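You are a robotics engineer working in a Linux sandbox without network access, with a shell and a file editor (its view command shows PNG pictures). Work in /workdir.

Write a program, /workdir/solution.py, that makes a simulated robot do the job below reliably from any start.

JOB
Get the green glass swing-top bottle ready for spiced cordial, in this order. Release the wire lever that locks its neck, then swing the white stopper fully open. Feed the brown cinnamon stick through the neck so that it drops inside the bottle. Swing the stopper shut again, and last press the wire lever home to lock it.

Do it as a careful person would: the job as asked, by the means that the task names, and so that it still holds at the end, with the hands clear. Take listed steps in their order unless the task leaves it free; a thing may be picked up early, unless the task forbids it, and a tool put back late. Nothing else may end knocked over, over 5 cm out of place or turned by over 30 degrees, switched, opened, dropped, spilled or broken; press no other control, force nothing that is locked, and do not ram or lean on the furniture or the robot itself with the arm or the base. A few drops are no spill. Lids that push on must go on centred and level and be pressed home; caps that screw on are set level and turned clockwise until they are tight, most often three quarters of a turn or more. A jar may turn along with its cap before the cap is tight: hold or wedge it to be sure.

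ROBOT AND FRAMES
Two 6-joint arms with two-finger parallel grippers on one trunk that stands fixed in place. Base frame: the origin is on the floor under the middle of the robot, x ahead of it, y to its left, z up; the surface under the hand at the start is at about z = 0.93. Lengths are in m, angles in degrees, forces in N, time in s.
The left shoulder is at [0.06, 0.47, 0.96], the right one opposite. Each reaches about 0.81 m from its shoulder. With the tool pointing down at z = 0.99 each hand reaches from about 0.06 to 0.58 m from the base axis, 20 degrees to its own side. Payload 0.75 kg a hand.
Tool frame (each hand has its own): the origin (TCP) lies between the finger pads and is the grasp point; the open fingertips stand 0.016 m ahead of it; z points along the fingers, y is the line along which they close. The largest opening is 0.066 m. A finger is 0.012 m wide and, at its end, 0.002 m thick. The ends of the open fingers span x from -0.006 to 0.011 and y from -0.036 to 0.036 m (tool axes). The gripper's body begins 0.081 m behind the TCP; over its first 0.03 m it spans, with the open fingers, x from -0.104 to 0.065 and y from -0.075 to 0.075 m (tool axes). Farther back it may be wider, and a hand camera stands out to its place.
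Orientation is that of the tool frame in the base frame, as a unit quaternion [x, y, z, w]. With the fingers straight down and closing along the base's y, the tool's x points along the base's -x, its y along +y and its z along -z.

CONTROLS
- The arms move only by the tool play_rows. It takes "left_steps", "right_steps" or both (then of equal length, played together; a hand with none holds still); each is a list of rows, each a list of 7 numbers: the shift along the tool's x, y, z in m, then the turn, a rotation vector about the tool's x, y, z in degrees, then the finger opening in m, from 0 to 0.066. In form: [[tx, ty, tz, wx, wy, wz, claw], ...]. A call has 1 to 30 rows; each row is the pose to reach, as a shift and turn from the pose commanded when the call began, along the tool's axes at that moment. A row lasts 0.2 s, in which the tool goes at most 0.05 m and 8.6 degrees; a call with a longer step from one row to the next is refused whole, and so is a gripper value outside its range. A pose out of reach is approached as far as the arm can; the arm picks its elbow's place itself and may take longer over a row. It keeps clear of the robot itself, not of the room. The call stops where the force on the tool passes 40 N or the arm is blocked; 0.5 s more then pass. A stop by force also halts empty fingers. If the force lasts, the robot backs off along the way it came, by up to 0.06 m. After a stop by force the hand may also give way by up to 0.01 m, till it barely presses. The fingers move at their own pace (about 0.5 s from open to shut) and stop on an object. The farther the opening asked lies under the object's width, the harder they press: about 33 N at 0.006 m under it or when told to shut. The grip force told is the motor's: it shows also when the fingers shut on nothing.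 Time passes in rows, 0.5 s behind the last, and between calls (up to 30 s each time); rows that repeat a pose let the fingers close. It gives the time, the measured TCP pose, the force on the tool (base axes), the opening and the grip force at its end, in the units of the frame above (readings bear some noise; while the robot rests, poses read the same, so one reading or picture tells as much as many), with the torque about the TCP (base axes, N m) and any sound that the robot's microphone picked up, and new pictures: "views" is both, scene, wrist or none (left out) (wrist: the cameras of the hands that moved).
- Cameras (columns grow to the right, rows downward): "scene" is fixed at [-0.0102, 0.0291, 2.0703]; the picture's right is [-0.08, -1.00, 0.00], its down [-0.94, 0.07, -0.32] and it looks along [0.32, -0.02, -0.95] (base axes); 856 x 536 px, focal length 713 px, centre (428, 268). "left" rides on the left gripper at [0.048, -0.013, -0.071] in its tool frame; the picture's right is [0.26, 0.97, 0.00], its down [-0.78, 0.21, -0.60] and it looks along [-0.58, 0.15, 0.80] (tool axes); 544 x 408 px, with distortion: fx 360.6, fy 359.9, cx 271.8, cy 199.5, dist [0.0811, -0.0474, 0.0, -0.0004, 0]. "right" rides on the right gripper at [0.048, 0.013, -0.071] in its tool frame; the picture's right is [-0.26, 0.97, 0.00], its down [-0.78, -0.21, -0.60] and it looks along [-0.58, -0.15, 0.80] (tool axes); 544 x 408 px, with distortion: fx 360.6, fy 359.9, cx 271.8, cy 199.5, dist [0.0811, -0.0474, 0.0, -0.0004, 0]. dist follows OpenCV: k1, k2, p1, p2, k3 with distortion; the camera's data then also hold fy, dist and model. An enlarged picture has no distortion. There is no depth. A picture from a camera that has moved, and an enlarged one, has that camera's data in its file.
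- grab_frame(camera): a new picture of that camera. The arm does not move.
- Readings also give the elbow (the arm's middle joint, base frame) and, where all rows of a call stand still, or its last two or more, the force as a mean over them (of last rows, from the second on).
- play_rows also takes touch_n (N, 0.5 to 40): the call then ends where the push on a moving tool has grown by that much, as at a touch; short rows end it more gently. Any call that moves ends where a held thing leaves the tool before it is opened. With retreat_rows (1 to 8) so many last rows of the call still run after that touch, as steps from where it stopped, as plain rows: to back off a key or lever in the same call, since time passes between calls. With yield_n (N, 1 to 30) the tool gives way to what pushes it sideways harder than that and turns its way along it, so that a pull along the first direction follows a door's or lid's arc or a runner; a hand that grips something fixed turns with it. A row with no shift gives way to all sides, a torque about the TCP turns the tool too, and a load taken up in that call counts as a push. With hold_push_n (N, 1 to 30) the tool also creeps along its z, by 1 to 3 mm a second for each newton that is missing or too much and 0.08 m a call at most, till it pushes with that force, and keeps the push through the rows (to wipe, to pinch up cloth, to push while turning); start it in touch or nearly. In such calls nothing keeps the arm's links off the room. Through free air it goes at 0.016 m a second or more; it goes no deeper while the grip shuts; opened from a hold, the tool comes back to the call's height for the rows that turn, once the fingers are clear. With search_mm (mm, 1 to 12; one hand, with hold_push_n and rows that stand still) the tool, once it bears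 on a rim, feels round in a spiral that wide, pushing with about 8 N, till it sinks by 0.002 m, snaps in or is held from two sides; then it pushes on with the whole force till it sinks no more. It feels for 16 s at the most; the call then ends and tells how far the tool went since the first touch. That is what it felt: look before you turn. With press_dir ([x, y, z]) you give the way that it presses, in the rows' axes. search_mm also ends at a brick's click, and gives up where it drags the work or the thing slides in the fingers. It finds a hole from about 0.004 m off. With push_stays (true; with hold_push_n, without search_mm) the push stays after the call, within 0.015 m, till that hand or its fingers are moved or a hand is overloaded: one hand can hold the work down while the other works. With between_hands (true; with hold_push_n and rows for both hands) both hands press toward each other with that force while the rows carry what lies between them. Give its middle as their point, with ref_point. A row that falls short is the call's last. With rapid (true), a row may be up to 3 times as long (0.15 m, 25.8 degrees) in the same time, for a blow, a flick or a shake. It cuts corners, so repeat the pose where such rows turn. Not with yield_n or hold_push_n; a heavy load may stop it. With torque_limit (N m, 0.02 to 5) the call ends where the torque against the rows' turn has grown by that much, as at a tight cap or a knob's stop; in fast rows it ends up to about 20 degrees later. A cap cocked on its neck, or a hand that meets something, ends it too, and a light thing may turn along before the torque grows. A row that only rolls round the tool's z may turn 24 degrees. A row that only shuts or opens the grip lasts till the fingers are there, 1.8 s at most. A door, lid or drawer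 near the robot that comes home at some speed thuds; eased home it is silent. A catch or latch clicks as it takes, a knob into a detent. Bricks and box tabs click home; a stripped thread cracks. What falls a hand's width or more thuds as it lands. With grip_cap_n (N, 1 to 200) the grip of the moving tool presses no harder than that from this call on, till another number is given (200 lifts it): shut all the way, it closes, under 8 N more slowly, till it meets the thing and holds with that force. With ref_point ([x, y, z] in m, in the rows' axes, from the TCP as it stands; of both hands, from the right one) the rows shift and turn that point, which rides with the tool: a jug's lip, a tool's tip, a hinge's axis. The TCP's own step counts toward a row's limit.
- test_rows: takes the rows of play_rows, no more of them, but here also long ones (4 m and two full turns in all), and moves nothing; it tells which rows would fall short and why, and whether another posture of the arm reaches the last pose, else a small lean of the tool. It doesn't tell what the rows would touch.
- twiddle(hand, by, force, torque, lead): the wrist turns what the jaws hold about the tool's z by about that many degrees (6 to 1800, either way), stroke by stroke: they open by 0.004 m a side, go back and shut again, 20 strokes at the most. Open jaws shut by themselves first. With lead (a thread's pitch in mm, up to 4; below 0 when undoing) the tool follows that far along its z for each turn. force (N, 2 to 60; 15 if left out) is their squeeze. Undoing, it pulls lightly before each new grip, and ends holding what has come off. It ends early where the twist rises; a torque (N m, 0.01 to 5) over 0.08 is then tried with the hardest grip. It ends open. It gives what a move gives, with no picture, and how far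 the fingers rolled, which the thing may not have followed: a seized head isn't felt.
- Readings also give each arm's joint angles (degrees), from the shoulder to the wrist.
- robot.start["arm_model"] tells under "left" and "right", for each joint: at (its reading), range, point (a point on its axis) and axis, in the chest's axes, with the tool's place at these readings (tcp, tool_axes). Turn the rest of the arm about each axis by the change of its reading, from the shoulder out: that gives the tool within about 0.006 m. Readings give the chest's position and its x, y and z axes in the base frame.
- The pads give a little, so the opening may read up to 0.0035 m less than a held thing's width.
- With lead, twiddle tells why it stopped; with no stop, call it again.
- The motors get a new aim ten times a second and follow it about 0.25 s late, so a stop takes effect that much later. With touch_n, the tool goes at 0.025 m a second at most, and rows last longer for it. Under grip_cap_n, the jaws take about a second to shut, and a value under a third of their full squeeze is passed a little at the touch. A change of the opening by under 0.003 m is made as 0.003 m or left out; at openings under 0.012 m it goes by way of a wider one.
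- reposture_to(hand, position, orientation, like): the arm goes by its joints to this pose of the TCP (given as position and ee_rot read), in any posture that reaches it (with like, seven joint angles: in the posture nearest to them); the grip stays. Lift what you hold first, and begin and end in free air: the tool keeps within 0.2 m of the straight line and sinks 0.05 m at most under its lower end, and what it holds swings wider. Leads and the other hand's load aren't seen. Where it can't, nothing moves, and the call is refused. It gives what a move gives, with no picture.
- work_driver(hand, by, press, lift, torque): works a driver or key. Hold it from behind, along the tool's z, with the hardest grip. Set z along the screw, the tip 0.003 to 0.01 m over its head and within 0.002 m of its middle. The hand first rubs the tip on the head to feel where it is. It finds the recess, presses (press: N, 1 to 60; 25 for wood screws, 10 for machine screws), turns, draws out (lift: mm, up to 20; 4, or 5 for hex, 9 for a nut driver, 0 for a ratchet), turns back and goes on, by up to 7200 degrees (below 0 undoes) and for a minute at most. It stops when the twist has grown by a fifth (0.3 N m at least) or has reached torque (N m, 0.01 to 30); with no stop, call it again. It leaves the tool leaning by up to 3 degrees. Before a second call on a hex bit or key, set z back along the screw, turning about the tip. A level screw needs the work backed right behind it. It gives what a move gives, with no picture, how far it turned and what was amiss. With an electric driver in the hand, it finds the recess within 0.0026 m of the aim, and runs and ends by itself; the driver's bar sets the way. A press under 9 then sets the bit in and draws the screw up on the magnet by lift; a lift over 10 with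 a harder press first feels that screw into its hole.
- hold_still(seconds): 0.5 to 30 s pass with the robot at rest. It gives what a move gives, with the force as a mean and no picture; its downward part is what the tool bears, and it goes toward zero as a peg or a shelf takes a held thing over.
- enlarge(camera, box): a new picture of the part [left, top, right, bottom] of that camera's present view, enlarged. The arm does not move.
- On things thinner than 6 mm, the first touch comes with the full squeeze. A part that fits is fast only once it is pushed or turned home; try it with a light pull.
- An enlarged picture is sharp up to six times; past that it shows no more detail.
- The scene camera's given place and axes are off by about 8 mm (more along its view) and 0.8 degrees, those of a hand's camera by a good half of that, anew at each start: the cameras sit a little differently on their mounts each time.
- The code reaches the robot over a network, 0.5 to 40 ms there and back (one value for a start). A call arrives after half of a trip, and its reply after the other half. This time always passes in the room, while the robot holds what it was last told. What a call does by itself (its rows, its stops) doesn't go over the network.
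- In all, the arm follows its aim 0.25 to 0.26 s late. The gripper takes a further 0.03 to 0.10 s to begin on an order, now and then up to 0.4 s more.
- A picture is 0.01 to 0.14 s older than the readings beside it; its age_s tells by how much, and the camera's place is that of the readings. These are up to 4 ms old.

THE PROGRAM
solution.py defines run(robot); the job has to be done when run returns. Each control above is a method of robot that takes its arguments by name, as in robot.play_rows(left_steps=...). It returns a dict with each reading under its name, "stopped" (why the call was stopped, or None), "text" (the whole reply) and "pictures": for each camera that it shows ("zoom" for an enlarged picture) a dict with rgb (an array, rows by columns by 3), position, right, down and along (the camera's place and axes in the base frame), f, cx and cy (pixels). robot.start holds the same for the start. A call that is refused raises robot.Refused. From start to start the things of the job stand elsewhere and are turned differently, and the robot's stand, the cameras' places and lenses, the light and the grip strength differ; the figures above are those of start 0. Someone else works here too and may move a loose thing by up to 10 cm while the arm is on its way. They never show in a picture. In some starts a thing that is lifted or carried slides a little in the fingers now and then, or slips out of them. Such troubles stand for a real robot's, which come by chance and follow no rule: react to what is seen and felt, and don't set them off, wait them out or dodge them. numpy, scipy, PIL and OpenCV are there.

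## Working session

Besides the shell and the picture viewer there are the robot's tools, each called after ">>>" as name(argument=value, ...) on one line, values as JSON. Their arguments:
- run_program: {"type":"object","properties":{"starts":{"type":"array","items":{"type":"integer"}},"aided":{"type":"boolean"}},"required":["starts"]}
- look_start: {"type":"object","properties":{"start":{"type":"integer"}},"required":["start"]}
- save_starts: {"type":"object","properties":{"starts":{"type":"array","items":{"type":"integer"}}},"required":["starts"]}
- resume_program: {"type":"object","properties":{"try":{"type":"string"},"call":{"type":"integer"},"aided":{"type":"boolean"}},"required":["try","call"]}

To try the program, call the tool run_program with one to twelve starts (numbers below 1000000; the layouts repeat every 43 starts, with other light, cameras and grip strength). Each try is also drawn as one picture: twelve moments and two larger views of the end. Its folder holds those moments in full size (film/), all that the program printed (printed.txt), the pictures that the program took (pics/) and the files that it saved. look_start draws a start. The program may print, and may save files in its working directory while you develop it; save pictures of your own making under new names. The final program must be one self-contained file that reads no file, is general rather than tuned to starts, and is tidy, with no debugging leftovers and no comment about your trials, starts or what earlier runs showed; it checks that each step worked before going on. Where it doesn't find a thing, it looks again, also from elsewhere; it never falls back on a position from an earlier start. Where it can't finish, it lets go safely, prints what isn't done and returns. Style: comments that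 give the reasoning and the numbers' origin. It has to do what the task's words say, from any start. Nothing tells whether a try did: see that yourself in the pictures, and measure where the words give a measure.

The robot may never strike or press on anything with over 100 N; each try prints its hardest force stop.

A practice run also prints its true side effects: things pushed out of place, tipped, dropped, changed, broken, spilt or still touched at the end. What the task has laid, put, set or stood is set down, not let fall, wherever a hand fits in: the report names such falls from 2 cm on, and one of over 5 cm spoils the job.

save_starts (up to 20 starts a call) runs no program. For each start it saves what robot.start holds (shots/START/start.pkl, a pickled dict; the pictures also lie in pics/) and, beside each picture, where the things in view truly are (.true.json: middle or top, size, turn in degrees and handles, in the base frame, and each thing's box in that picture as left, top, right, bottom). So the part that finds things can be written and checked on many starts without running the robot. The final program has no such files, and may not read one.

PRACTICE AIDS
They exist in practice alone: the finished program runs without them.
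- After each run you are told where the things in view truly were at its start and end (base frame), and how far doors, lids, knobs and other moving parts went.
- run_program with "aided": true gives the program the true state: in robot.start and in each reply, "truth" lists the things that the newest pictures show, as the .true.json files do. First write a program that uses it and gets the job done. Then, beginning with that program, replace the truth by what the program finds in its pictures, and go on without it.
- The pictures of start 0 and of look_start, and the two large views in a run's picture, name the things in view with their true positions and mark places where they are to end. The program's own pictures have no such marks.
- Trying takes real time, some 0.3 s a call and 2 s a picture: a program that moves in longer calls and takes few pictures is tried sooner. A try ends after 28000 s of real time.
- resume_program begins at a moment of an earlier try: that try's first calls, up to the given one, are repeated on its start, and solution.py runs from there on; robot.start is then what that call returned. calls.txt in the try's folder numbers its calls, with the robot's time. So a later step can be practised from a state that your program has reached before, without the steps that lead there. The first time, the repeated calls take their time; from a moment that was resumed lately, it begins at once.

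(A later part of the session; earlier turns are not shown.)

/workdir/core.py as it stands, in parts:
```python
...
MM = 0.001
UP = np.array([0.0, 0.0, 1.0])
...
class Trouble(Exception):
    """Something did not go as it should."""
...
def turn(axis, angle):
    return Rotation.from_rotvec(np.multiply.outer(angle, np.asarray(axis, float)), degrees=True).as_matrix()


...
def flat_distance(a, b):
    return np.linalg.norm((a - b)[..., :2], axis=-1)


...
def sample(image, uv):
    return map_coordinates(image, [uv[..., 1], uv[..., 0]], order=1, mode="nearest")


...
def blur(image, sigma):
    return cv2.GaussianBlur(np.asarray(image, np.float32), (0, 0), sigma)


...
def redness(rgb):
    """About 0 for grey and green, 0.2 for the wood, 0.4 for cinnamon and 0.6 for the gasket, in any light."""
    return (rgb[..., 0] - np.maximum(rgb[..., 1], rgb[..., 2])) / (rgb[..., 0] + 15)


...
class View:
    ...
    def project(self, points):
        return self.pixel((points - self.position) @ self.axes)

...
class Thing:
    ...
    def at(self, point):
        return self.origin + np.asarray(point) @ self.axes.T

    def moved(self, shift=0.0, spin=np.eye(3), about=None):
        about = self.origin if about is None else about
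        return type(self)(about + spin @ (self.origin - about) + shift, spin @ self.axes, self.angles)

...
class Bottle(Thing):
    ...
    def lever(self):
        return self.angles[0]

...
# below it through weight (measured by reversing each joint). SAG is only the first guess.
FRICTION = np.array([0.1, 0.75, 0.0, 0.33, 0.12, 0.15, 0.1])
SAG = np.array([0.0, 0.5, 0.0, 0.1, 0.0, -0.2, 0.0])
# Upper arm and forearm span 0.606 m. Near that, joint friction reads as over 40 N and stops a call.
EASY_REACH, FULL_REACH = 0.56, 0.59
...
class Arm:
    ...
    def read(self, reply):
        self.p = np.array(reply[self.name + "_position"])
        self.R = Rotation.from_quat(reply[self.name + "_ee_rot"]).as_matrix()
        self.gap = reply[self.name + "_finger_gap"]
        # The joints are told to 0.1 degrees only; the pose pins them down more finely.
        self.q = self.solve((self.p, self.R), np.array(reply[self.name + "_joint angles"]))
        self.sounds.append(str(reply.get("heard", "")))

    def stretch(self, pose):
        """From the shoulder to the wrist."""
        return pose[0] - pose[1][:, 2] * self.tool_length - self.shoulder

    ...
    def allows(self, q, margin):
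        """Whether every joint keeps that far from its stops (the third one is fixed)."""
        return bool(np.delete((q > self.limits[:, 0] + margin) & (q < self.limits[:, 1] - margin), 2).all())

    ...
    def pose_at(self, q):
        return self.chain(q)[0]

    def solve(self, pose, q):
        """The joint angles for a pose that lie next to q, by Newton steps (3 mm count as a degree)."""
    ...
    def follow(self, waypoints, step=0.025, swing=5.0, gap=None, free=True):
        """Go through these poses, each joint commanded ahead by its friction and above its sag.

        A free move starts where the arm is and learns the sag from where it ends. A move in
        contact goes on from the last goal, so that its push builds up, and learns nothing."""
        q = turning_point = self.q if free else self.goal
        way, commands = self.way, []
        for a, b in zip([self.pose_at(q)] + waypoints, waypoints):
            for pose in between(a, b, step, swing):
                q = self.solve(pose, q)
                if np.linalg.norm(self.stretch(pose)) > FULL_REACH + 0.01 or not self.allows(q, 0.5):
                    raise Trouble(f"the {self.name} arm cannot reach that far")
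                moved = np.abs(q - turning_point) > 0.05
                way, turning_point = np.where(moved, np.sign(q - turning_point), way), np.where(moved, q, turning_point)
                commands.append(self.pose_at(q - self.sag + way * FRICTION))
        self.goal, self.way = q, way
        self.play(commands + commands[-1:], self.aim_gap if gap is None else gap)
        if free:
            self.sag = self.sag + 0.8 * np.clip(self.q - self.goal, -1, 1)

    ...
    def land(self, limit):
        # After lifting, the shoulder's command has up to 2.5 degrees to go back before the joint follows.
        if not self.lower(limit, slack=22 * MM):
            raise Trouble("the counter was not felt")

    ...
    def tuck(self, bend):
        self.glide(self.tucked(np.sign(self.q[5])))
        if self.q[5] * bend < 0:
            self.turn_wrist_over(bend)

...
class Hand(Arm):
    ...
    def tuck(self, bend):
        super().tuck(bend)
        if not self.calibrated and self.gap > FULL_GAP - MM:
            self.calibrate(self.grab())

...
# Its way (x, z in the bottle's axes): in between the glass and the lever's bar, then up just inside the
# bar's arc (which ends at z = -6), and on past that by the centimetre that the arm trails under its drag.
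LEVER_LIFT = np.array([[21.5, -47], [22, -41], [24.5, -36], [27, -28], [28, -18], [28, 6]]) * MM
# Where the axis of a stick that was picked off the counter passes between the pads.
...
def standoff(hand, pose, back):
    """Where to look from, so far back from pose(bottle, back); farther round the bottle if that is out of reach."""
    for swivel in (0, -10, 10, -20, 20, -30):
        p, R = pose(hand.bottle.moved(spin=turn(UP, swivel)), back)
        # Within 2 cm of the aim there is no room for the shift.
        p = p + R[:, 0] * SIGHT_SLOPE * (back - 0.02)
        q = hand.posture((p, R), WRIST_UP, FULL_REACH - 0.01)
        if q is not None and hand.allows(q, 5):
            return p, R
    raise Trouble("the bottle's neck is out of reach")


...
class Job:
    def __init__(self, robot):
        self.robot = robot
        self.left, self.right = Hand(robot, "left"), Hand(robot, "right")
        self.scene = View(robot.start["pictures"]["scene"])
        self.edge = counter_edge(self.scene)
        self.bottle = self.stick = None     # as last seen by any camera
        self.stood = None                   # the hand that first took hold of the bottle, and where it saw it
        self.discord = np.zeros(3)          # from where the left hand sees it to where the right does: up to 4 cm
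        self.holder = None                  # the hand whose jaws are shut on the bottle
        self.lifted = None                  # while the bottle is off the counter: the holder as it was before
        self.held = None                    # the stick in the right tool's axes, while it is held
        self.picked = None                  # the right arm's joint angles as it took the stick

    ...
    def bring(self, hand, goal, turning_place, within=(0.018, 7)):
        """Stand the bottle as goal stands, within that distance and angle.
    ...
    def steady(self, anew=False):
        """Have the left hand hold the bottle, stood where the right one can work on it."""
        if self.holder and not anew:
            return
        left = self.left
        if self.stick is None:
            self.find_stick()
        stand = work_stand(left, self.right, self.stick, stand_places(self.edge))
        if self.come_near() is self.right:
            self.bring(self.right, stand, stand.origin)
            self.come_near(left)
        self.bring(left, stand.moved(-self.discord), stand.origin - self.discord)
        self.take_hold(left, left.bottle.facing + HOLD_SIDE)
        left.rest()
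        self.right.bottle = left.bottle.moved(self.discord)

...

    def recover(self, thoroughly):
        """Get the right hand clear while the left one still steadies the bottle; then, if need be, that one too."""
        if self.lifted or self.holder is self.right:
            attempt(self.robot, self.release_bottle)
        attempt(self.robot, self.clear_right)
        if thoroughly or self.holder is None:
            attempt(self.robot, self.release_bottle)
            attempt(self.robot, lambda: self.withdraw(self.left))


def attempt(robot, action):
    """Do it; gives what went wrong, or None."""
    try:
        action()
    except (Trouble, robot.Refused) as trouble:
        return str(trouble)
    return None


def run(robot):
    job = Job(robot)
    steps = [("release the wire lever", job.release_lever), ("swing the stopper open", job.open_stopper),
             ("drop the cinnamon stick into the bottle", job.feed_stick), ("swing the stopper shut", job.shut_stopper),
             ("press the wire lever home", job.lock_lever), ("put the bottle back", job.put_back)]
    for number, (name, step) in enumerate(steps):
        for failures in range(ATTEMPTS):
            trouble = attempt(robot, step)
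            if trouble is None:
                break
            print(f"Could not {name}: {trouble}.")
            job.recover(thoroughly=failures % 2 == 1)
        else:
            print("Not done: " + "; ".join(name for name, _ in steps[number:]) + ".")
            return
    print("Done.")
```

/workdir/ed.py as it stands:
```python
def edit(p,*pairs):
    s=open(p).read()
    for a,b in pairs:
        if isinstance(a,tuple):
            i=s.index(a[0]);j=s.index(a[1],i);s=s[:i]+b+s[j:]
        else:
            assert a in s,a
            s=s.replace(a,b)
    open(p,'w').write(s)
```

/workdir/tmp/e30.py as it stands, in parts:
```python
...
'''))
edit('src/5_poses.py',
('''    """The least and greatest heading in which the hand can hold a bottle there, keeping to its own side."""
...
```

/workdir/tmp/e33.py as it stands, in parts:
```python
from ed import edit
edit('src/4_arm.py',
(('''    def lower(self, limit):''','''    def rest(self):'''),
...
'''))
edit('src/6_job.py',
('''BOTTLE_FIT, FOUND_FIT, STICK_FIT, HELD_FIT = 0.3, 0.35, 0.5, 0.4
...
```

```bash
cd /workdir && cp core.py old/core_030.py && cat src/1_base.py
```

```text
"""Unlock and open a swing-top bottle, drop a cinnamon stick into it, then shut and lock it again.

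Neither arm reaches the bottle from above, so both work on it from the side. The left hand stands the
bottle where the right one can get at its lever, and steadies it. The right hand works the lever and the
stopper and brings the stick. In the end the bottle is put back as it stood.

The arms' readings are off by more than the job allows, so each fine move is aimed with that hand's own
camera, by fitting an outline model of the bottle or the stick to its picture.
"""

import collections
import copy
import itertools

import cv2
import numpy as np
from scipy.ndimage import map_coordinates
from scipy.optimize import least_squares
from scipy.spatial.transform import Rotation

# Lengths are in metres and angles in degrees.
MM = 0.001
UP = np.array([0.0, 0.0, 1.0])
COUNTER_Z = 0.93
FULL_GAP = 0.066


class Trouble(Exception):
    """Something did not go as it should."""


# ---------------------------------------------------------------- geometry

def unit(v):
    v = np.asarray(v, float)
    return v / np.linalg.norm(v, axis=-1, keepdims=True)


def wrap(angle):
    return (angle + 180.0) % 360.0 - 180.0


def turn(axis, angle):
    return Rotation.from_rotvec(np.multiply.outer(angle, np.asarray(axis, float)), degrees=True).as_matrix()


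def heading(v):
    return float(np.degrees(np.arctan2(v[1], v[0])))


def rise(v):
    return float(np.degrees(np.arctan2(v[2], np.hypot(v[0], v[1]))))


def level(azimuth):
    return np.array([np.cos(np.radians(azimuth)), np.sin(np.radians(azimuth)), 0.0])


def flat_distance(a, b):
    return np.linalg.norm((a - b)[..., :2], axis=-1)


def onto(a, b):
    """The least turn that takes direction a to direction b."""
    return Rotation.align_vectors([b], [a])[0].as_matrix()


def tool_axes(azimuth, pitch, roll=0.0):
    """Fingers toward azimuth, pitched down by pitch; at roll 0 they close level, camera underneath."""
    z = level(azimuth) * np.cos(np.radians(pitch)) - UP * np.sin(np.radians(pitch))
    y = level(azimuth + 90)
    return np.column_stack([np.cross(y, z), y, z]) @ turn(UP, roll)


def circle(normal, count):
    """Unit vectors evenly spread round normal."""
    a = unit(np.cross(normal, [1.0, 0.0, 0.0] if abs(normal[2]) > 0.5 else UP))
    t = np.linspace(0, 2 * np.pi, count, endpoint=False)[:, None]
    return np.cos(t) * a + np.sin(t) * np.cross(normal, a)


def along(corners, spacing):
    """Evenly spaced points on the line through these corners, and its direction at each."""
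    length = np.r_[0, np.cumsum(np.linalg.norm(np.diff(corners, axis=0), axis=1))]
    t = np.arange(spacing / 2, length[-1], spacing)
    behind, points, ahead = (np.stack([np.interp(t + d, length, c) for c in np.transpose(corners)], 1)
                             for d in (-spacing / 2, 0, spacing / 2))
    return points, unit(ahead - behind)


# ---------------------------------------------------------------- pictures

def sample(image, uv):
    return map_coordinates(image, [uv[..., 1], uv[..., 0]], order=1, mode="nearest")


def look_up(image, uv):
    uv = uv.astype(np.float32)
    return cv2.remap(image, uv[..., 0], uv[..., 1], cv2.INTER_LINEAR, borderMode=cv2.BORDER_CONSTANT)


def blur(image, sigma):
    return cv2.GaussianBlur(np.asarray(image, np.float32), (0, 0), sigma)


def gradient(image):
    return cv2.Sobel(image, -1, 1, 0, scale=0.125), cv2.Sobel(image, -1, 0, 1, scale=0.125)


def redness(rgb):
    """About 0 for grey and green, 0.2 for the wood, 0.4 for cinnamon and 0.6 for the gasket, in any light."""
    return (rgb[..., 0] - np.maximum(rgb[..., 1], rgb[..., 2])) / (rgb[..., 0] + 15)


def edges(rgb):
    """The edge's direction at each pixel as a doubled angle. Any clear edge has a length near 1,
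    light on dark or dark on light, since glass and bright wire take their look from the room."""
    gx, gy = gradient(np.log(rgb + 20))
    xx, xy, yy = (gx * gx).sum(2), (gx * gy).sum(2), (gy * gy).sum(2)
    strength = np.sqrt(xx + yy)
    return np.stack([xx - yy, 2 * xy], -1) / ((strength + 1e-6) * (strength + 0.06))[..., None]


class View:
    """A picture with its camera, whose axes are right, down and along."""

    def __init__(self, pic, position=None, axes=None):
        self.rgb = pic["rgb"]
        self.position = np.asarray(pic["position"], float) if position is None else position
        self.axes = np.column_stack([pic["right"], pic["down"], pic["along"]]) if axes is None else axes
        self.f, self.centre = np.array([pic["f"], pic.get("fy", pic["f"])]), np.array([pic["cx"], pic["cy"]])
        self.dist = pic.get("dist")
        self.size = np.array(self.rgb.shape[1::-1])
        self.clear = np.ones(self.rgb.shape[:2], np.float32)

    def pixel(self, d):
        """Where a direction, in the camera's axes, falls in the picture."""
        xy = d[..., :2] / np.maximum(d[..., 2:], 1e-3)
        if self.dist is not None:
            r2 = np.minimum((xy ** 2).sum(-1, keepdims=True), 1.5)
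            xy = xy * (1 + r2 * (self.dist[0] + r2 * self.dist[1]))
        return self.centre + self.f * xy

    def project(self, points):
        return self.pixel((points - self.position) @ self.axes)

    def ray(self, uv):
        """The way from the camera to depth 1 at that pixel of an enlarged picture."""
        return self.axes @ np.r_[(uv - self.centre) / self.f, 1.0]

    def depth(self, point):
        return float((point - self.position) @ self.axes[:, 2])

    def scale(self, point):
        """Pixels a millimetre at that point."""
        return self.f[0] * MM / max(self.depth(point), 0.02)

    def on_plane(self, point, through, normal):
        """Where the line of sight through point meets that plane."""
        sight = point - self.position
        return self.position + sight * ((through - self.position) @ normal) / (sight @ normal)

    def hide(self, corners):
        """Mark the part of the picture that a convex body with these corners covers."""
        hull = cv2.convexHull(np.round(self.project(corners)).astype(np.int32))
        cv2.fillConvexPoly(self.clear, hull, 0.0)
        cv2.polylines(self.clear, [hull], True, 0.0, int(2 * self.scale(corners[0])) + 1)

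    def shows(self, uv):
        return sample(self.clear, uv) * np.all((uv >= 3) & (uv <= self.size - 4), -1) > 0.5

    def boundless(self):
        """The same camera with no edges to its picture and nothing in its way."""
        view = copy.copy(self)
        view.shows = lambda uv: np.ones(uv.shape[:-1], bool)
        return view


def enlarge(robot, camera, view, point, half):
    """A new picture of what lies within half (m) of point, or as near to that as the camera's field allows."""
    reach = np.clip(half / MM * view.scale(point) / view.size[1], 1 / 16, 1 / 2) * view.size
    middle = np.clip(view.project(point), reach, view.size - reach)
    box = [int(round(v)) for v in (*(middle - reach), *(middle + reach))]
    return robot.enlarge(camera=camera, box=box)["pictures"]["zoom"]


# ---------------------------------------------------------------- hand cameras

# A finger as the hand's camera sees it (tool axes, y from its pad): the four corners of its outline near
# the tip, measured in the cameras' pictures, and the same edges drawn on to where they leave the picture.
FINGER_OUTLINE = np.array([[12.5, 13.6, -10.0], [7.9, 0.4, 16.0], [-2.2, 0.0, 15.1], [-11.4, 2.6, -10.0]]) * MM
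FINGER_BODY = np.vstack([FINGER_OUTLINE, np.array([[18.7, 31.4, -45], [-24.2, 6.2, -45], [-24.2, 31.4, -45]]) * MM])
TIP = np.array([2.8, 0.0, 16.0]) * MM


def nominal_mount(side):
    """The camera's place and axes on the right (1) or left (-1) tool, from the robot's description."""
    ahead = unit([-0.5765, -0.153 * side, 0.8025])
    down = unit(np.cross(ahead, [-0.2565 * side, 0.9665, 0.0]))
    return np.array([0.048, 0.0125 * side, -0.071]), np.column_stack([np.cross(down, ahead), down, ahead])


def fit_mount(pic, side):
    """Where the camera really sits (it is some 4 mm off), from the dark open fingers against the counter.

    Gives the mount and the share of the fingers' outline that agrees with it."""
    view = View(pic)
    place, axes = nominal_mount(side)
    fingers = [along(((FINGER_OUTLINE + [0, FULL_GAP / 2, 0]) * [1, s, 1])[::-s], 2 * MM) for s in (-1, 1)]
    points, runs = (np.vstack(v) for v in zip(*fingers))

    def pixels(x, pts=points):
        return view.pixel((pts - place - x[:3] * MM) @ axes @ turn(x[3:], 1))

    x = np.zeros(6)
    out = unit(pixels(x, points + runs * MM) - pixels(x))[:, ::-1] * [1, -1]
    # First every shift within 16 mm, for the greatest step from dark to light across the outline.
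    steps = np.arange(-16.0, 16.1)
    shifts = np.stack(np.meshgrid(steps, steps, steps[::2]), -1).reshape(-1, 3) @ axes.T
    uv = view.pixel((points[::2] - place - shifts[:, None] * MM) @ axes)
    light = np.log(blur(view.rgb, 1.5).max(2) + 10)
    step = sample(light, uv + 3 * out[::2]) - sample(light, uv - 3 * out[::2])
    x[:3] = shifts[np.clip(step, -0.5, 0.5).mean(1).argmax()]
    # Then shift and turn (the mount's turn is off by about half a degree) onto the nearest edges.
    light = blur(view.rgb, 0.8).max(2)
    for reach in (7, 4, 2.5):
        line = pixels(x)[:, None] + out[:, None] * np.arange(-reach, reach + 0.01, 0.25)[:, None]
        step = sample(light, line + out[:, None]) - sample(light, line - out[:, None])
        edge, weight = line[np.arange(len(line)), step.argmax(1)], np.clip(step.max(1) / 15, 0, 1)
        fit = least_squares(lambda x: np.r_[weight * ((pixels(x) - edge) * out).sum(1), x[3:] / 0.5],
                            x, loss="soft_l1", f_scale=0.7)
        x = fit.x
    return (place + x[:3] * MM, axes @ turn(x[3:], 1)), np.mean((np.abs(fit.fun[:-3]) < 1.2) & (weight > 0.5))
```

```bash
cd /workdir && cat src/2_bottle.py src/3_search.py; sed -n 100,150p dbg.py | cut -c1-220
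```

```text
# ---------------------------------------------------------------- models

# The bottle, measured in enlarged pictures from several sides. Its origin is the middle of the seated
# gasket; x points to the lever's side and z up. Profiles are (radius, height).
MOUTH_Z = COUNTER_Z + 0.2065
GLASS_PROFILE = np.array([[14.0, -2.0], [13.2, -24.0], [33.6, -89.2], [33.6, -150.0]]) * MM
CAP_PROFILE = np.array([[11.9, 0.8], [11.1, 11.2], [10.3, 12.8], [8.4, 14.2], [3.0, 15.4]]) * MM
GASKET_RADIUS, GASKET_HALF, WIRE_HALF = 12.2 * MM, 0.7 * MM, 0.8 * MM
LEVER_WIRE = np.array([[1.0, 15.9, -17.3], [14.4, 15.1, -26.5], [27.0, 6.7, -40.9],
                       [27.0, -6.7, -40.9], [14.4, -15.1, -26.5], [1.0, -15.9, -17.3]]) * MM
BAIL_WIRE = np.array([[-12.0, 17.2, -17.2], [0.0, 16.8, 9.7], [0.0, -16.8, 9.7], [-12.0, -17.2, -17.2]]) * MM
LEVER_HINGE, STOPPER_HINGE = np.array([0.0, 0.0, -17.0]) * MM, np.array([-17.0, 0.0, -2.5]) * MM
HINGE_AXIS = np.array([0.0, -1.0, 0.0])
LEVER_OPEN, STOPPER_OPEN = 60.0, 130.0
# The stick is a bar with rounded edges; x runs along it and z is up as it lies.
STICK_HALF, STICK_ROUNDING = np.array([35.0, 4.5, 4.0]) * MM, 2.6 * MM
STICK_END = STICK_HALF * [1, 0, 0]


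def swung(points, hinge, angle):
    """Points of the lever or the stopper (bottle's axes) once it has opened by angle."""
    return (np.asarray(points) - hinge) @ turn(HINGE_AXIS, angle).T + hinge


def silhouette(points, eye, spacing):
    """The outline of a convex body's points as seen from eye, clockwise in the picture."""
    flat = unit(points - eye) @ circle(unit(points.mean(0) - eye), 4)[:2].T
    hull = points[cv2.convexHull(flat.astype(np.float32), returnPoints=False)[:, 0]]
    return along(np.vstack([hull, hull[:1]]), spacing)


class Thing:
    """A pose, the angles of its hinges, and how well it fitted a picture (0 to 1).

    A kind of thing gives features(view), an image of several channels, and outlines(view): for each of
    its parts the points that should show, the features wanted there, and the hinge they ride on."""

    hinges = ()
    # Under this much outline (about so many millimetres) a fit means little, and its score is marked down.
    least_outline = 120.0

    def __init__(self, origin, axes, angles=(0.0, 0.0)):
        self.origin, self.axes, self.angles = origin, axes, np.array(angles[:len(self.hinges)], float)
        self.score = 0.0

    @property
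    def facing(self):
        return heading(self.axes[:, 0])

    def at(self, point):
        return self.origin + np.asarray(point) @ self.axes.T

    def moved(self, shift=0.0, spin=np.eye(3), about=None):
        about = self.origin if about is None else about
        return type(self)(about + spin @ (self.origin - about) + shift, spin @ self.axes, self.angles)

    def in_picture(self, view, points, runs):
        """The points that show; at each the edge to expect, the way inward, and how much of it shows."""
        uv = view.project(self.at(points))
        keep = view.shows(uv)
        run = (view.project(self.at(points + runs * MM)) - uv)[keep] / view.scale(self.origin)
        length = np.linalg.norm(run, axis=1, keepdims=True) + 1e-6
        x, y = (run / length).T
        return points[keep], np.stack([y * y - x * x, -2 * x * y], 1), np.stack([-y, x], 1), np.minimum(length, 1)


class Stick(Thing):
    corners = np.stack(np.meshgrid(*[[-1, 1]] * 3), -1).reshape(-1, 3) * (STICK_HALF - STICK_ROUNDING)
    # How far a guess may be out: in its lean in the picture, and in its turns about its own axes.
    lean, turns = 5.0, (3.0, 2.0, 4.0)

    def features(self, view):
        """Edges next to something red, and the way in which the picture gets redder.

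        Shadows and fingers have edges too, but no colour."""
        rgb, px = blur(view.rgb, 0.7), view.scale(self.origin)
        red = np.maximum(redness(rgb), 0)
        near_red = np.minimum(cv2.dilate(blur(red, 1.0), np.ones((2 * int(1.5 * px) + 1,) * 2)) / 0.25, 1)
        slope = np.stack(gradient(blur(red, 0.4 * px + 0.5)), -1)
        slope /= np.linalg.norm(slope, axis=-1, keepdims=True) + 0.02 / px
        return np.dstack([edges(rgb) * near_red[..., None], slope]) * view.clear[..., None]

    def outlines(self, view):
        eye = (view.position - self.origin) @ self.axes
        skin = np.vstack([c + STICK_ROUNDING * circle(unit(c - eye), 16) for c in self.corners])
        points, edge, inward, share = self.in_picture(view, *silhouette(skin, eye, MM))
        return [(points, np.hstack([edge, inward]) * share, None)]

    def stands_out(self, view):
        """Whether it is redder than both its sides and both its ends: a true one is by 0.13 and more.

        A streak in the wood or the brown edge of something larger goes on past an end, and gives under 0.05."""
        red, middle, body, beyond = redness(blur(view.rgb, 1.0)), np.arange(-2, 3, 2), np.arange(-28, 29, 4), np.arange(46, 53, 3)
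        patches = [view.project(self.at(np.array(list(itertools.product(xs, ys, [0]))) * MM))
                   for xs, ys in ((body, middle), (body, middle + 12), (body, middle - 12), (beyond, middle), (-beyond, middle))]
        reds = [np.median(sample(red, uv)) for uv in patches]
        return reds[0] - max(reds[1:]) > 0.08


class HeldStick(Stick):
    """Between the flat pads it is free only to swing about y, and it may be seen end on."""

    lean, turns, least_outline = 0.0, (1.0, 3.0, 0.4), 80.0


class Bottle(Thing):
    hinges = (LEVER_HINGE, STOPPER_HINGE)

    @property
    def base(self):
        return self.at(UP * (COUNTER_Z - MOUTH_Z))

    @property
    def lever(self):
        return self.angles[0]

    @property
    def stopper(self):
        return self.angles[1]

    def features(self, view):
        """Edges, and what is redder than its surroundings."""
        rgb = blur(view.rgb, 0.7)
        red = np.clip((redness(rgb) - 0.15) / 0.3, 0, 1)
        return np.dstack([edges(rgb), red - blur(red, 3 * view.scale(self.origin))]) * view.clear[..., None]

    def outlines(self, view):
        eye = (view.position - self.origin) @ self.axes
        eye_on_cap = swung(eye, STOPPER_HINGE, -self.stopper)
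        parts = []

        def add(points, runs, hinge, edge_weight, red_weight=0.0):
            points, edge, _, share = self.in_picture(view, points, runs)
            parts.append((points, np.hstack([edge * edge_weight * share, red_weight * share]), hinge))

        for (points, runs), hinge in ((glass_outline(eye, self.stopper > 60), None),
                                      (wire_outline(swung(LEVER_WIRE, LEVER_HINGE, self.lever), eye), 0),
                                      (wire_outline(swung(BAIL_WIRE, STOPPER_HINGE, self.stopper), eye), 1)):
            free = ~behind_cap(swung(points, STOPPER_HINGE, -self.stopper), eye_on_cap)
            add(points[free], runs[free], hinge, 1.0)
        # The white cap and the red of its gasket are the surest marks, so they weigh more.
        for (points, runs), weights in zip(stopper_outlines(eye_on_cap), ((1.5, 0.0), (1.0, 0.0), (0.0, 1.5))):
            add(swung(points, STOPPER_HINGE, self.stopper), swung(runs, 0, self.stopper), 1, *weights)
        return [part for part in parts if len(part[0])]


def behind_cap(points, eye):
    """Which points the cap hides from eye (the cap's axes)."""
    path = points[:, None] + unit(eye - points)[:, None] * np.arange(0, 70, 2)[:, None] * MM
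    inside = flat_distance(path, 0) < CAP_PROFILE[0, 0]
    return (inside & (path[..., 2] > -MM) & (path[..., 2] < CAP_PROFILE[-2, 1])).any(1)


def stopper_outlines(eye):
    """From eye (the cap's axes): the cap's silhouette above the gasket, the gasket's rims, and its red band."""
    out = circle(UP, 56)
    points, runs = silhouette(np.vstack([out * r + UP * z for r, z in CAP_PROFILE]), eye, 1.2 * MM)
    on_gasket = points + (eye - points) * (points[:, 2] / (points[:, 2] - eye[2]))[:, None]
    keep = (points[:, 2] > 2 * MM) & ((eye[2] > 0) | (flat_distance(on_gasket, 0) > GASKET_RADIUS + 0.5 * MM))
    rim, round_rim = out * GASKET_RADIUS, np.cross(UP, out)
    lower, upper, near = rim - UP * GASKET_HALF, rim + UP * GASKET_HALF, ((eye - rim) * out).sum(1) > 0
    low, high = near | (eye[2] < 0), near | (~behind_cap(upper, eye) & (eye[2] > 0))
    red = np.where(near[:, None], rim, upper) - out * 0.3 * MM
    return ((points[keep], runs[keep]),
            (np.vstack([lower[low], upper[high]]), np.vstack([round_rim[low], round_rim[high]])),
            (red[high], round_rim[high]))


def glass_outline(eye, is_open):
    """The sides of neck, shoulder and body that have a silhouette from eye, and the lip of the open mouth."""
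    out = circle(UP, 44 * is_open)
    lines = [(out * GLASS_PROFILE[0, 0] + UP * GLASS_PROFILE[0, 1], np.cross(UP, out))]
    for (r0, z0), (r1, z1) in zip(GLASS_PROFILE, GLASS_PROFILE[1:]):
        cosine = (r0 + (r1 - r0) * (eye[2] - z0) / (z1 - z0)) / flat_distance(eye, 0)
        for side in (-1, 1) if abs(cosine) < 0.9 else ():
            out = level(heading(eye) + side * np.degrees(np.arccos(cosine)))
            lines.append(along([out * r0 + UP * z0, out * r1 + UP * z1], 2 * MM))
    return tuple(np.vstack(v) for v in zip(*lines))


def wire_outline(corners, eye):
    """Both edges of a wire, where it is not seen end on."""
    points, runs = along(corners, 2 * MM)
    side = np.cross(runs, unit(points - eye))
    keep = np.linalg.norm(side, axis=1) > 0.3
    side = unit(side[keep]) * WIRE_HALF
    return np.vstack([points[keep] + side, points[keep] - side]), np.vstack([runs[keep]] * 2)


# ---------------------------------------------------------------- fitting

def scores(view, field, thing, parts, origins, axes, swings):
    """How well the thing's outlines lie on the picture in each of many nearby poses."""
    total = np.zeros(len(origins))
    for points, wanted, hinge in parts:
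        pivot = np.zeros(3) if hinge is None else thing.hinges[hinge]
        spin = axes if hinge is None else axes @ turn(HINGE_AXIS, swings[:, hinge])
        uv = view.project((origins + axes @ pivot)[:, None] + (points - pivot) @ spin.transpose(0, 2, 1))
        total += look_up(field, uv).reshape(len(origins), -1) @ wanted.ravel() if len(points) else 0.0
    return total


def refine(view, field, first, shifts, turns, swings=()):
    """Cross-entropy search for the best pose, on less and less blurred features.

    How far it may be from the first: shifts (three vectors), turns about its own axes, swings of its hinges."""
    rng, count = np.random.default_rng(0), 6 + len(swings)
    mean, cover, thing = np.zeros(count), np.eye(count), first

    def poses(x):
        axes = first.axes @ Rotation.from_rotvec(x[:, 3:6] * turns, degrees=True).as_matrix()
        return first.origin + x[:, :3] @ shifts, axes, first.angles + x[:, 6:] * swings

    for width, rounds in ((0.8, 5), (0.4, 5), (0.2, 7)):
        blurred, parts = blur(field, max(width * view.scale(first.origin), 0.6)), thing.outlines(view)
        for _ in range(rounds):
            x = mean + rng.standard_normal((300, count)) @ np.linalg.cholesky(cover + 0.02 ** 2 * np.eye(count)).T
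            origins, axes, angles = poses(x)
            score = scores(view, blurred, thing, parts, origins, axes, angles - thing.angles) - 0.5 * (x ** 2).sum(1)
            best = x[np.argsort(-score)[:30]]
            cover = 0.35 * cover + 0.65 * (best - mean).T @ (best - mean) / len(best)
            mean = best.mean(0)
        thing = type(first)(*(v[0] for v in poses(mean[None])))
    thing.score = rate(view, blurred, thing)
    return thing


def rate(view, field, thing):
    parts = thing.outlines(view)
    most = sum(np.linalg.norm(half, axis=1).sum() for _, wanted, _ in parts for half in np.hsplit(wanted, [2]))
    score = scores(view, field, thing, parts, thing.origin[None], thing.axes[None], np.zeros((1, 2)))[0]
    return score / max(most, thing.least_outline)


def sight_shifts(view, point, across, deep):
    """Two shifts across the line of sight and one along it."""
    sight = unit(point - view.position)
    return np.vstack([circle(sight, 4)[:2] * across, sight * deep])


def scan(view, field, guess, reach, lean):
    """Slide the outlines over the picture at several distances and leans; gives the best few poses."""
    px, middle, sight = view.scale(guess.origin), view.project(guess.origin), guess.origin - view.position
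    # At 1.3 pixels a millimetre, with a margin: the thing's origin may lie outside the picture.
    shrink, half, margin = min(1.0, 1.3 / px), 90, 40
    small = blur(cv2.resize(field, None, fx=shrink, fy=shrink, interpolation=cv2.INTER_AREA), 0.8)
    small = np.pad(small, [(margin, margin)] * 2 + [(0, 0)])
    at = (np.stack(np.indices(small.shape[:2])[::-1], -1) - margin + 0.5) / shrink - 0.5
    parts = guess.outlines(view.boundless())
    points, wanted = (np.vstack([part[k] for part in parts]) for k in (0, 1))
    near = np.linalg.norm(points, axis=1) < 65 * MM
    # Distances go in steps of 5 %, which move the farthest wire by about its own width.
    most = min(0.7 * reach / view.depth(guess.origin), 0.35)
    tried, maps = [], []
    for stretch in np.linspace(-most, most, 2 * int(most / 0.05 + 0.8) + 1) if most > 0.03 else (0.0,):
        for roll in (-lean, 0, lean) if lean > 2.5 else (0,):
            tried.append(guess.moved(sight * stretch, turn(unit(sight), roll)))
            uv = np.round((view.project(tried[-1].at(points[near])) - middle) * shrink + half).astype(int).clip(0, 2 * half)
            stencil = np.zeros((2 * half + 1, 2 * half + 1, field.shape[2]), np.float32)
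            np.add.at(stencil, (uv[:, 1], uv[:, 0]), wanted[near])
            maps.append(sum(cv2.filter2D(small[..., k], -1, stencil[..., k], borderType=cv2.BORDER_CONSTANT)
                            for k in range(field.shape[2])))
    score = np.where(np.linalg.norm(at - middle, axis=-1) < reach / MM * px, np.max(maps, 0), -np.inf)
    found, best = [], score.max()
    while len(found) < 3 and score.max() > max(0.75 * best, 0):
        k = np.unravel_index(score.argmax(), score.shape)
        pose = tried[np.argmax([m[k] for m in maps])]
        found.append(pose.moved(view.position + view.ray(at[k]) * view.depth(pose.origin) - pose.origin))
        found[-1].score = score[k]
        score[np.linalg.norm(at - at[k], axis=-1) < 3 * px] = -np.inf
    return found


def best_fit(fits, guess):
    return max(fits, key=lambda thing: thing.score, default=guess.moved())


def fit_bottle(view, guess, reach, lean, swings, any_facing=False):
    """The best pose within reach (m) of the guess; with any_facing, however the bottle is turned."""
    field = guess.features(view)
    spread = sight_shifts(view, guess.origin, 1.2 * MM, min(0.4 * reach, 5 * MM)), (lean, lean, 3.0), swings
    # Shut, all but the wires is round, so the scan finds the place even where the facing is wrong.
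    spins = range(0, 360, 30) if any_facing and guess.stopper > 30 else [0]
    poses = [pose for spin in spins for pose in scan(view, field, guess.moved(spin=turn(UP, spin)), reach, lean)]
    fits = [refine(view, field, pose, *spread) for pose in sorted(poses, key=lambda pose: -pose.score)[:4]]
    if any_facing and fits:
        bottle, blurred = best_fit(fits, guess), blur(field, 0.8 * view.scale(guess.origin))
        turned = [bottle.moved(spin=turn(bottle.axes[:, 2], angle)) for angle in range(0, 360, 5)]
        score = np.array([rate(view, blurred, pose) for pose in turned])
        score[(score < np.roll(score, 1)) | (score < np.roll(score, -1))] = -np.inf
        fits += [refine(view, field, turned[k], *spread) for k in np.argsort(-score)[:4]]
    return best_fit(fits, guess)


def fit_stick(view, guess, reach):
    """The best pose of the stick within reach (m) of the guess."""
    field, shifts = guess.features(view), sight_shifts(view, guess.origin, 1.5 * MM, 6 * MM)
    poses = scan(view, field, guess, reach, guess.lean)
    return best_fit([refine(view, field, pose, shifts, guess.turns) for pose in poses], guess)


# ---------------------------------------------------------------- searching the counter

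# The counter as far as the hands get over it, as a grid, and the offsets within a patch of that grid.
PLAN_STEP = 2 * MM
PLAN = np.stack(np.meshgrid(np.arange(0.22, 0.80, PLAN_STEP), np.arange(-0.55, 0.42, PLAN_STEP), indexing="ij"), -1)
OFFSETS = (np.stack(np.indices((51, 51)), -1) - 25) * PLAN_STEP


def plan_view(view, z):
    """The picture laid flat on the level z, and where that level shows in it at all."""
    points = np.dstack([PLAN, np.full(PLAN.shape[:2], z)])
    uv = view.project(points)
    return look_up(blur(view.rgb, 0.6), uv), view.shows(uv) & ((points - view.position) @ view.axes[:, 2] > 0.03)


def patch_mean(image, mask):
    return cv2.filter2D(image, -1, (mask / mask.sum()).astype(np.float32), borderType=cv2.BORDER_REPLICATE)


def peaks(score, count):
    """The grid's best places that have any merit, 3 cm apart at least."""
    score, found = score.copy(), []
    while len(found) < count and score.max() > 0:
        found.append(np.unravel_index(score.argmax(), score.shape))
        score[flat_distance(PLAN, PLAN[found[-1]]) < 0.03] = -np.inf
    return found


def counter_edge(view):
    """The x at which the counter begins: toward the robot, the first line across it that has lost the wood's red."""
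    rgb, seen = plan_view(view, COUNTER_Z)
    x, y = PLAN[:, 0, 0], PLAN[0, :, 1]
    red = np.ma.median(np.ma.array(redness(rgb), mask=~seen | (np.abs(y) > 0.2)), 1).filled(0.0)
    # The grain varies it by 0.03; the drawer fronts and the floor are less red by 0.1 and more.
    wood = np.median(red[np.abs(x - 0.47) < 0.03])
    return x[(red < wood - 0.06) & (x < 0.44)].max(initial=x[0])


def bottle_candidates(view):
    """Places where an even white spot of the cap's size is lighter than what lies round it."""
    rgb, seen = plan_view(view, MOUTH_Z + 10 * MM)
    white = np.log(rgb.min(2) + 20)
    radius, angle = flat_distance(OFFSETS, 0), np.arctan2(OFFSETS[..., 1], OFFSETS[..., 0])
    sectors = [np.cos(angle - a) > 0.75 for a in np.arange(6) * np.pi / 3]
    inner = np.sort([patch_mean(white, s & (radius < 9 * MM)) for s in sectors], 0)
    outer = np.sort([patch_mean(white, s & (radius > 15 * MM) & (radius < 21 * MM)) for s in sectors], 0)
    # The hands, the floor and the clutter have white spots too, but not with bare wood all round them.
    wood = patch_mean(np.clip(redness(rgb) / 0.08, 0, 1), (radius > 35 * MM) & (radius < 50 * MM))
    score = (inner[0] - outer[3:].mean(0)) * (0.2 + wood)
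    return [np.r_[PLAN[k], MOUTH_Z] for k in peaks(np.where(seen, score, 0), 6)]


def stick_candidates(view):
    """Places and headings where a bar of the stick's size is redder than both its sides and its ends."""
    rgb, seen = plan_view(view, COUNTER_Z + STICK_HALF[2])
    red, headings, maps = redness(rgb), np.arange(0, 180, 7.5), []
    for azimuth in headings:
        u, v = OFFSETS @ level(azimuth)[:2] / MM, OFFSETS @ level(azimuth + 90)[:2] / MM
        bar = np.min([patch_mean(red, (abs(v) < 3.5) & (abs(u - mid) < 11)) for mid in (-21, 0, 21)], 0)
        sides = np.sort([patch_mean(red, (abs(v - mid) < 2.5) & (abs(u) < 33)) for mid in (-12, 12)], 0)
        ends = np.max([patch_mean(red, (abs(v) < 4) & (abs(u - mid) < 3)) for mid in (-44, 44)], 0)
        # Both sides are the same wood, unlike those of a reddish edge in the clutter.
        maps.append((bar - np.maximum(sides[1], (sides[1] + ends) / 2)) * np.clip(sides[0] / 0.1, 0.3, 1))
    best = headings[np.argmax(maps, 0)]
    return [Stick(np.r_[PLAN[k], COUNTER_Z + STICK_HALF[2]], turn(UP, best[k]))
            for k in peaks(np.where(seen, np.max(maps, 0), 0), 4)]


                    if H and not (name=='sight_from_above' and kind is Bottle and G[0][0].score>0.3):
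                        n,v,b,e=max(H,key=lambda x:x[0].score);note(v,n,b,e)
                if name=='sight_carried':
                    h=self.holder;log('   base',None if r is None else (r@turn(UP,heading(h.axes[:,2]))*1000).round()[:2],'gap',h.gap,'dz',round((h.bottle.origin[2]-self.lifted.bottle.origin[2])*1000),'hand',round((h.p[2
                if name in('sight_held','sight_from_above') and G and self.right.gap>0.005:
                    r=self.stick_end()
                    T=things(TAPE[0].last_truth);rel=((np.array(T['cinnamon stick']['centre'])-T['apple bottle']['centre']-UP*0.104)*1000).round() if 'cinnamon stick' in T and 'apple bottle' in T else ''
                    log('   held',(self.held.origin*1000).round(1),self.held.axes[:,0].round(2),'out',round(stick_out(self.held)*1000,1),'end',(r*1000).round(1),'mid',((self.right.point(self.held.origin)-self.right.bottl
        setattr(Job,name,g)
    grouped('sight_carried');grouped('sight');grouped('sight_held');grouped('sight_from_above')
    follow=Arm.follow
    def logged(h,*a,**k):
        try: follow(h,*a,**k)
        finally: open('moves.txt','a').write(f"#{TAPE[0].n} {h.name[0]} p={h.p} e={((h.p-h.pose_at(h.goal)[0])*1000).round(1)} gap={h.gap} q={h.q.round(0)} sag={h.sag.round(1)} {k}\n")
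    Arm.follow=logged
    for n in [n for n in vars(Job) if n[0]!='_' and n not in('sight','let_go','sight_held','sight_stick','overviews','scene_overview','stick_in','approach','withdraw','steady','set_down','over_stick','back_off','in_hand'
        def wrapit(f,n):
            def g(self,*a,**k):
                log(n,*[np.round(x,3) if isinstance(x,(float,np.ndarray)) else getattr(x,'name','') for x in a])
                try: return f(self,*a,**k)
                except Trouble as e: log('TROUBLE',n,e);raise
            return g
        setattr(Job,n,wrapit(getattr(Job,n),n))
def mix(items,cols=4,scale=0.75):
    ims=[]
    for run,ns in items:
        for n in ns:
            x=glob.glob(f'runs/{run}/v{n:02d}_*.png')[0];im=cv2.resize(cv2.imread(x),None,fx=scale,fy=scale,interpolation=cv2.INTER_AREA);cv2.putText(im,f'{run[-7:]} v{n}',(4,16),0,0.55,(0,255,255),2);ims.append(im)
    sheet(ims,cols,'tmp/a.png')

def legacy(names):
    """while the tape replays, these Job methods are those of core_old.py"""
    import core_old,types
    Job.slid=core_old.Job.slid if hasattr(core_old.Job,'slid') else None
    for n in names:
        def mk(new,old):
            old=types.FunctionType(old.__code__,core.__dict__,n,old.__defaults__)
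            return lambda self,*a,**k:(old if TAPE[0].queue else new)(self,*a,**k)
        setattr(Job,n,mk(getattr(Job,n),getattr(core_old.Job,n)))
```

```bash
cd /workdir && cat > tmp/e34.py <<'E'
from ed import edit
edit('src/1_base.py',
('''    """Something did not go as it should."""
''','''    """Something did not go as it should."""


class TooFar(Trouble):
    """An arm would have to stretch more than it can."""
'''))
edit('src/2_bottle.py',
('''        red, middle, body, beyond = redness(blur(view.rgb, 1.0)), np.arange(-2, 3, 2), np.arange(-28, 29, 4), np.arange(46, 53, 3)
        patches = [view.project(self.at(np.array(list(itertools.product(xs, ys, [0]))) * MM))
                   for xs, ys in ((body, middle), (body, middle + 12), (body, middle - 12), (beyond, middle), (-beyond, middle))]
        reds = [np.median(sample(red, uv)) for uv in patches]
        return reds[0] - max(reds[1:]) > 0.08
''','''        def red_of(xs, ys):
            return np.median(sample(red, view.project(self.at(np.array(list(itertools.product(xs, ys, [0]))) * MM))))

        red = redness(blur(view.rgb, 1.0))
        middle, body, beyond = np.arange(-2, 3, 2), np.arange(-28, 29, 4), np.arange(46, 53, 3)
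        around = [red_of(body, middle + 12), red_of(body, middle - 12), red_of(beyond, middle), red_of(-beyond, middle)]
        return red_of(body, middle) - max(around) > 0.08
'''))
edit('src/4_arm.py',
('''FRICTION = np.array([0.1, 0.75, 0.0, 0.33, 0.12, 0.15, 0.1])
SAG = np.array([0.0, 0.5, 0.0, 0.1, 0.0, -0.2, 0.0])
''','''FRICTION = np.array([0.1, 0.42, 0.0, 0.43, 0.12, 0.17, 0.1])
SAG = np.array([0.0, 0.5, 0.0, 0.1, 0.0, -0.2, 0.0])
# The shoulder's friction grows with the weight that it holds out: by so much for each metre to the wrist.
FRICTION_OUT = np.array([0.0, 1.4, 0.0, 0.0, 0.0, 0.0, 0.0])
'''),
('''                q = self.solve(pose, q)
                if np.linalg.norm(self.stretch(pose)) > FULL_REACH + 0.01 or not self.allows(q, 0.5):
                    raise Trouble(f"the {self.name} arm cannot reach that far")
''','''                q, wrist = self.solve(pose, q), self.stretch(pose)
                if np.linalg.norm(wrist) > FULL_REACH + 0.01:
                    raise TooFar(f"the {self.name} arm cannot reach that far")
                if not self.allows(q, 0.5):
                    raise Trouble(f"a joint of the {self.name} arm cannot turn that far")
'''),
('''                commands.append(self.pose_at(q - self.sag + way * FRICTION))
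''','''                commands.append(self.pose_at(q - self.sag + way * (FRICTION + FRICTION_OUT * flat_distance(wrist, 0))))
'''),
('''        # After lifting, the shoulder's command has up to 2.5 degrees to go back before the joint follows.
''','''        # After lifting a load, the shoulder's command has up to 2 degrees more to go back before the joint follows.
'''),
('''            raise Trouble(f"the {self.name} arm cannot reach that far")
        self.tuck(bend)''','''            raise TooFar(f"the {self.name} arm cannot reach that far")
        self.tuck(bend)'''))
edit('src/5_poses.py',
('''# bar's arc (which ends at z = -6), and on past that by the centimetre that the arm trails under its drag.
LEVER_LIFT = np.array([[21.5, -47], [22, -41], [24.5, -36], [27, -28], [28, -18], [28, 6]]) * MM''',
'''# bar's arc (which ends at z = -6), and on past that by as much as the arm may trail under its drag.
LEVER_LIFT = np.array([[21.5, -47], [22, -41], [24.5, -36], [27, -28], [28, -18], [28, 1]]) * MM'''),
('''    raise Trouble("the bottle's neck is out of reach")''','''    raise TooFar("the bottle's neck is out of reach")'''))
edit('src/6_job.py',
('''        self.holder = None                  # the hand whose jaws''','''        self.ease = 0.0                     # how much less than planned it is turned, for the right arm's reach
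        self.holder = None                  # the hand whose jaws'''),
('''        self.bring(left, stand.moved(-self.discord), stand.origin - self.discord)
''','''        stand = stand.moved(-self.discord, turn(UP, -self.ease))
        self.bring(left, stand, stand.origin)
'''),
('''    def recover(self, thoroughly):
        """Get the right hand clear while the left one still steadies the bottle; then, if need be, that one too."""
''','''    def recover(self, trouble, thoroughly):
        """Get the right hand clear while the left one still steadies the bottle; then, if need be, that one too."""
        if isinstance(trouble, TooFar) and self.holder is self.left:
            # The bottle has to be stood anew. Each degree less brings the right wrist 2 mm nearer at the lever.
            self.ease, thoroughly = min(self.ease + 4, 8), True
'''),
('''        return str(trouble)
''','''        return trouble
'''),
('''job.recover(thoroughly=failures % 2 == 1)''','''job.recover(trouble, thoroughly=failures % 2 == 1)'''))
E
PYTHONPATH=. python tmp/e34.py && sh build.sh && python -c "import core" && awk 'length>120{print FILENAME": "FNR": "length}' src/*.py; python -m pyflakes core.py 2>&1 | head
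```

```text
src/2_bottle.py: 260: 124
src/5_poses.py: 46: 126
src/5_poses.py: 197: 124
src/6_job.py: 142: 121
src/6_job.py: 187: 122
src/6_job.py: 271: 121
src/6_job.py: 273: 121
src/6_job.py: 320: 123
src/6_job.py: 397: 129
src/6_job.py: 507: 124
python3.13: No module named pyflakes
```

```bash
cd /workdir && awk 'length>120{print FILENAME": "FNR": "$0}' src/*.py; python - <<'E'
import ast,re,collections
src=open('core.py').read();t=ast.parse(src)
names=[]
for n in ast.walk(t):
    if isinstance(n,(ast.FunctionDef,ast.ClassDef)): names.append(n.name)
for n in t.body:
    if isinstance(n,ast.Assign):
        for x in ast.walk(n.targets[0]):
            if isinstance(x,ast.Name): names.append(x.id)
    if isinstance(n,(ast.Import,ast.ImportFrom)): names+= [a.asname or a.name for a in n.names]
used=collections.Counter([n.id for n in ast.walk(t) if isinstance(n,ast.Name) and isinstance(n.ctx,ast.Load)]+[n.attr for n in ast.walk(t) if isinstance(n,ast.Attribute) and isinstance(n.ctx,ast.Load)])
print('unused',[n for n in names if not used[n]])
st={n.attr for n in ast.walk(t) if isinstance(n,ast.Attribute) and isinstance(n.ctx,ast.Store)}
print('attrs never read',[a for a in st if not used[a]])
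for f in ast.walk(t):
    if isinstance(f,ast.FunctionDef):
        S={n.id for n in ast.walk(f) if isinstance(n,ast.Name) and isinstance(n.ctx,ast.Store)}|{a.arg for a in f.args.args}
        L={n.id for n in ast.walk(f) if isinstance(n,ast.Name) and isinstance(n.ctx,ast.Load)}
        if S-L-{'_','self'}: print(f.name,S-L-{'_','self'})
E
```

```text
src/2_bottle.py: 260:             uv = np.round((view.project(tried[-1].at(points[near])) - middle) * shrink + half).astype(int).clip(0, 2 * half)
src/5_poses.py: 46:                     if all(hand.posture(hold_pose(hand, origin, a, back), WRIST_UP, reach) is not None for back in (0, 0.07))]
src/5_poses.py: 197:                 choices.append(Pick((tilt / 12) ** 2 + (lean / 9) ** 2 + ((q[6] + 60) / 150) ** 2, led, tilt, lean, "lift"))
src/6_job.py: 142:         """Fit the bottle in the shut jaws, where it can slide down and swing; gives the way from under them to its base.
src/6_job.py: 187:         if bottle.score > bottle_fit(0.05) and stick.score > (HELD_FIT if abs(error @ hand.axes[:, 1]) < 5 * MM else 0.6):
src/6_job.py: 271:         """Take the held bottle just off the counter to place, turned by spin; or as far as it stays upright in the jaws.
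src/6_job.py: 273:         If it slides down, its base drags and it leans. One leg of the way leans it by 10 degrees; 18 would topple it."""
src/6_job.py: 320:             place, (here, there, midway) = goal.origin, (hold_range(hand, p) for p in (origin, goal.origin, turning_place))
src/6_job.py: 397:         hand.follow([stopper_pose(hand, bottle, a, side) for a in angles if (a - bottle.stopper) * way > 0], swing=6, free=False)
src/6_job.py: 507:         """Centre the stick's end just over the mouth, or so far back from there, and lower it; gives whether it went in."""
unused []
attrs never read []
```

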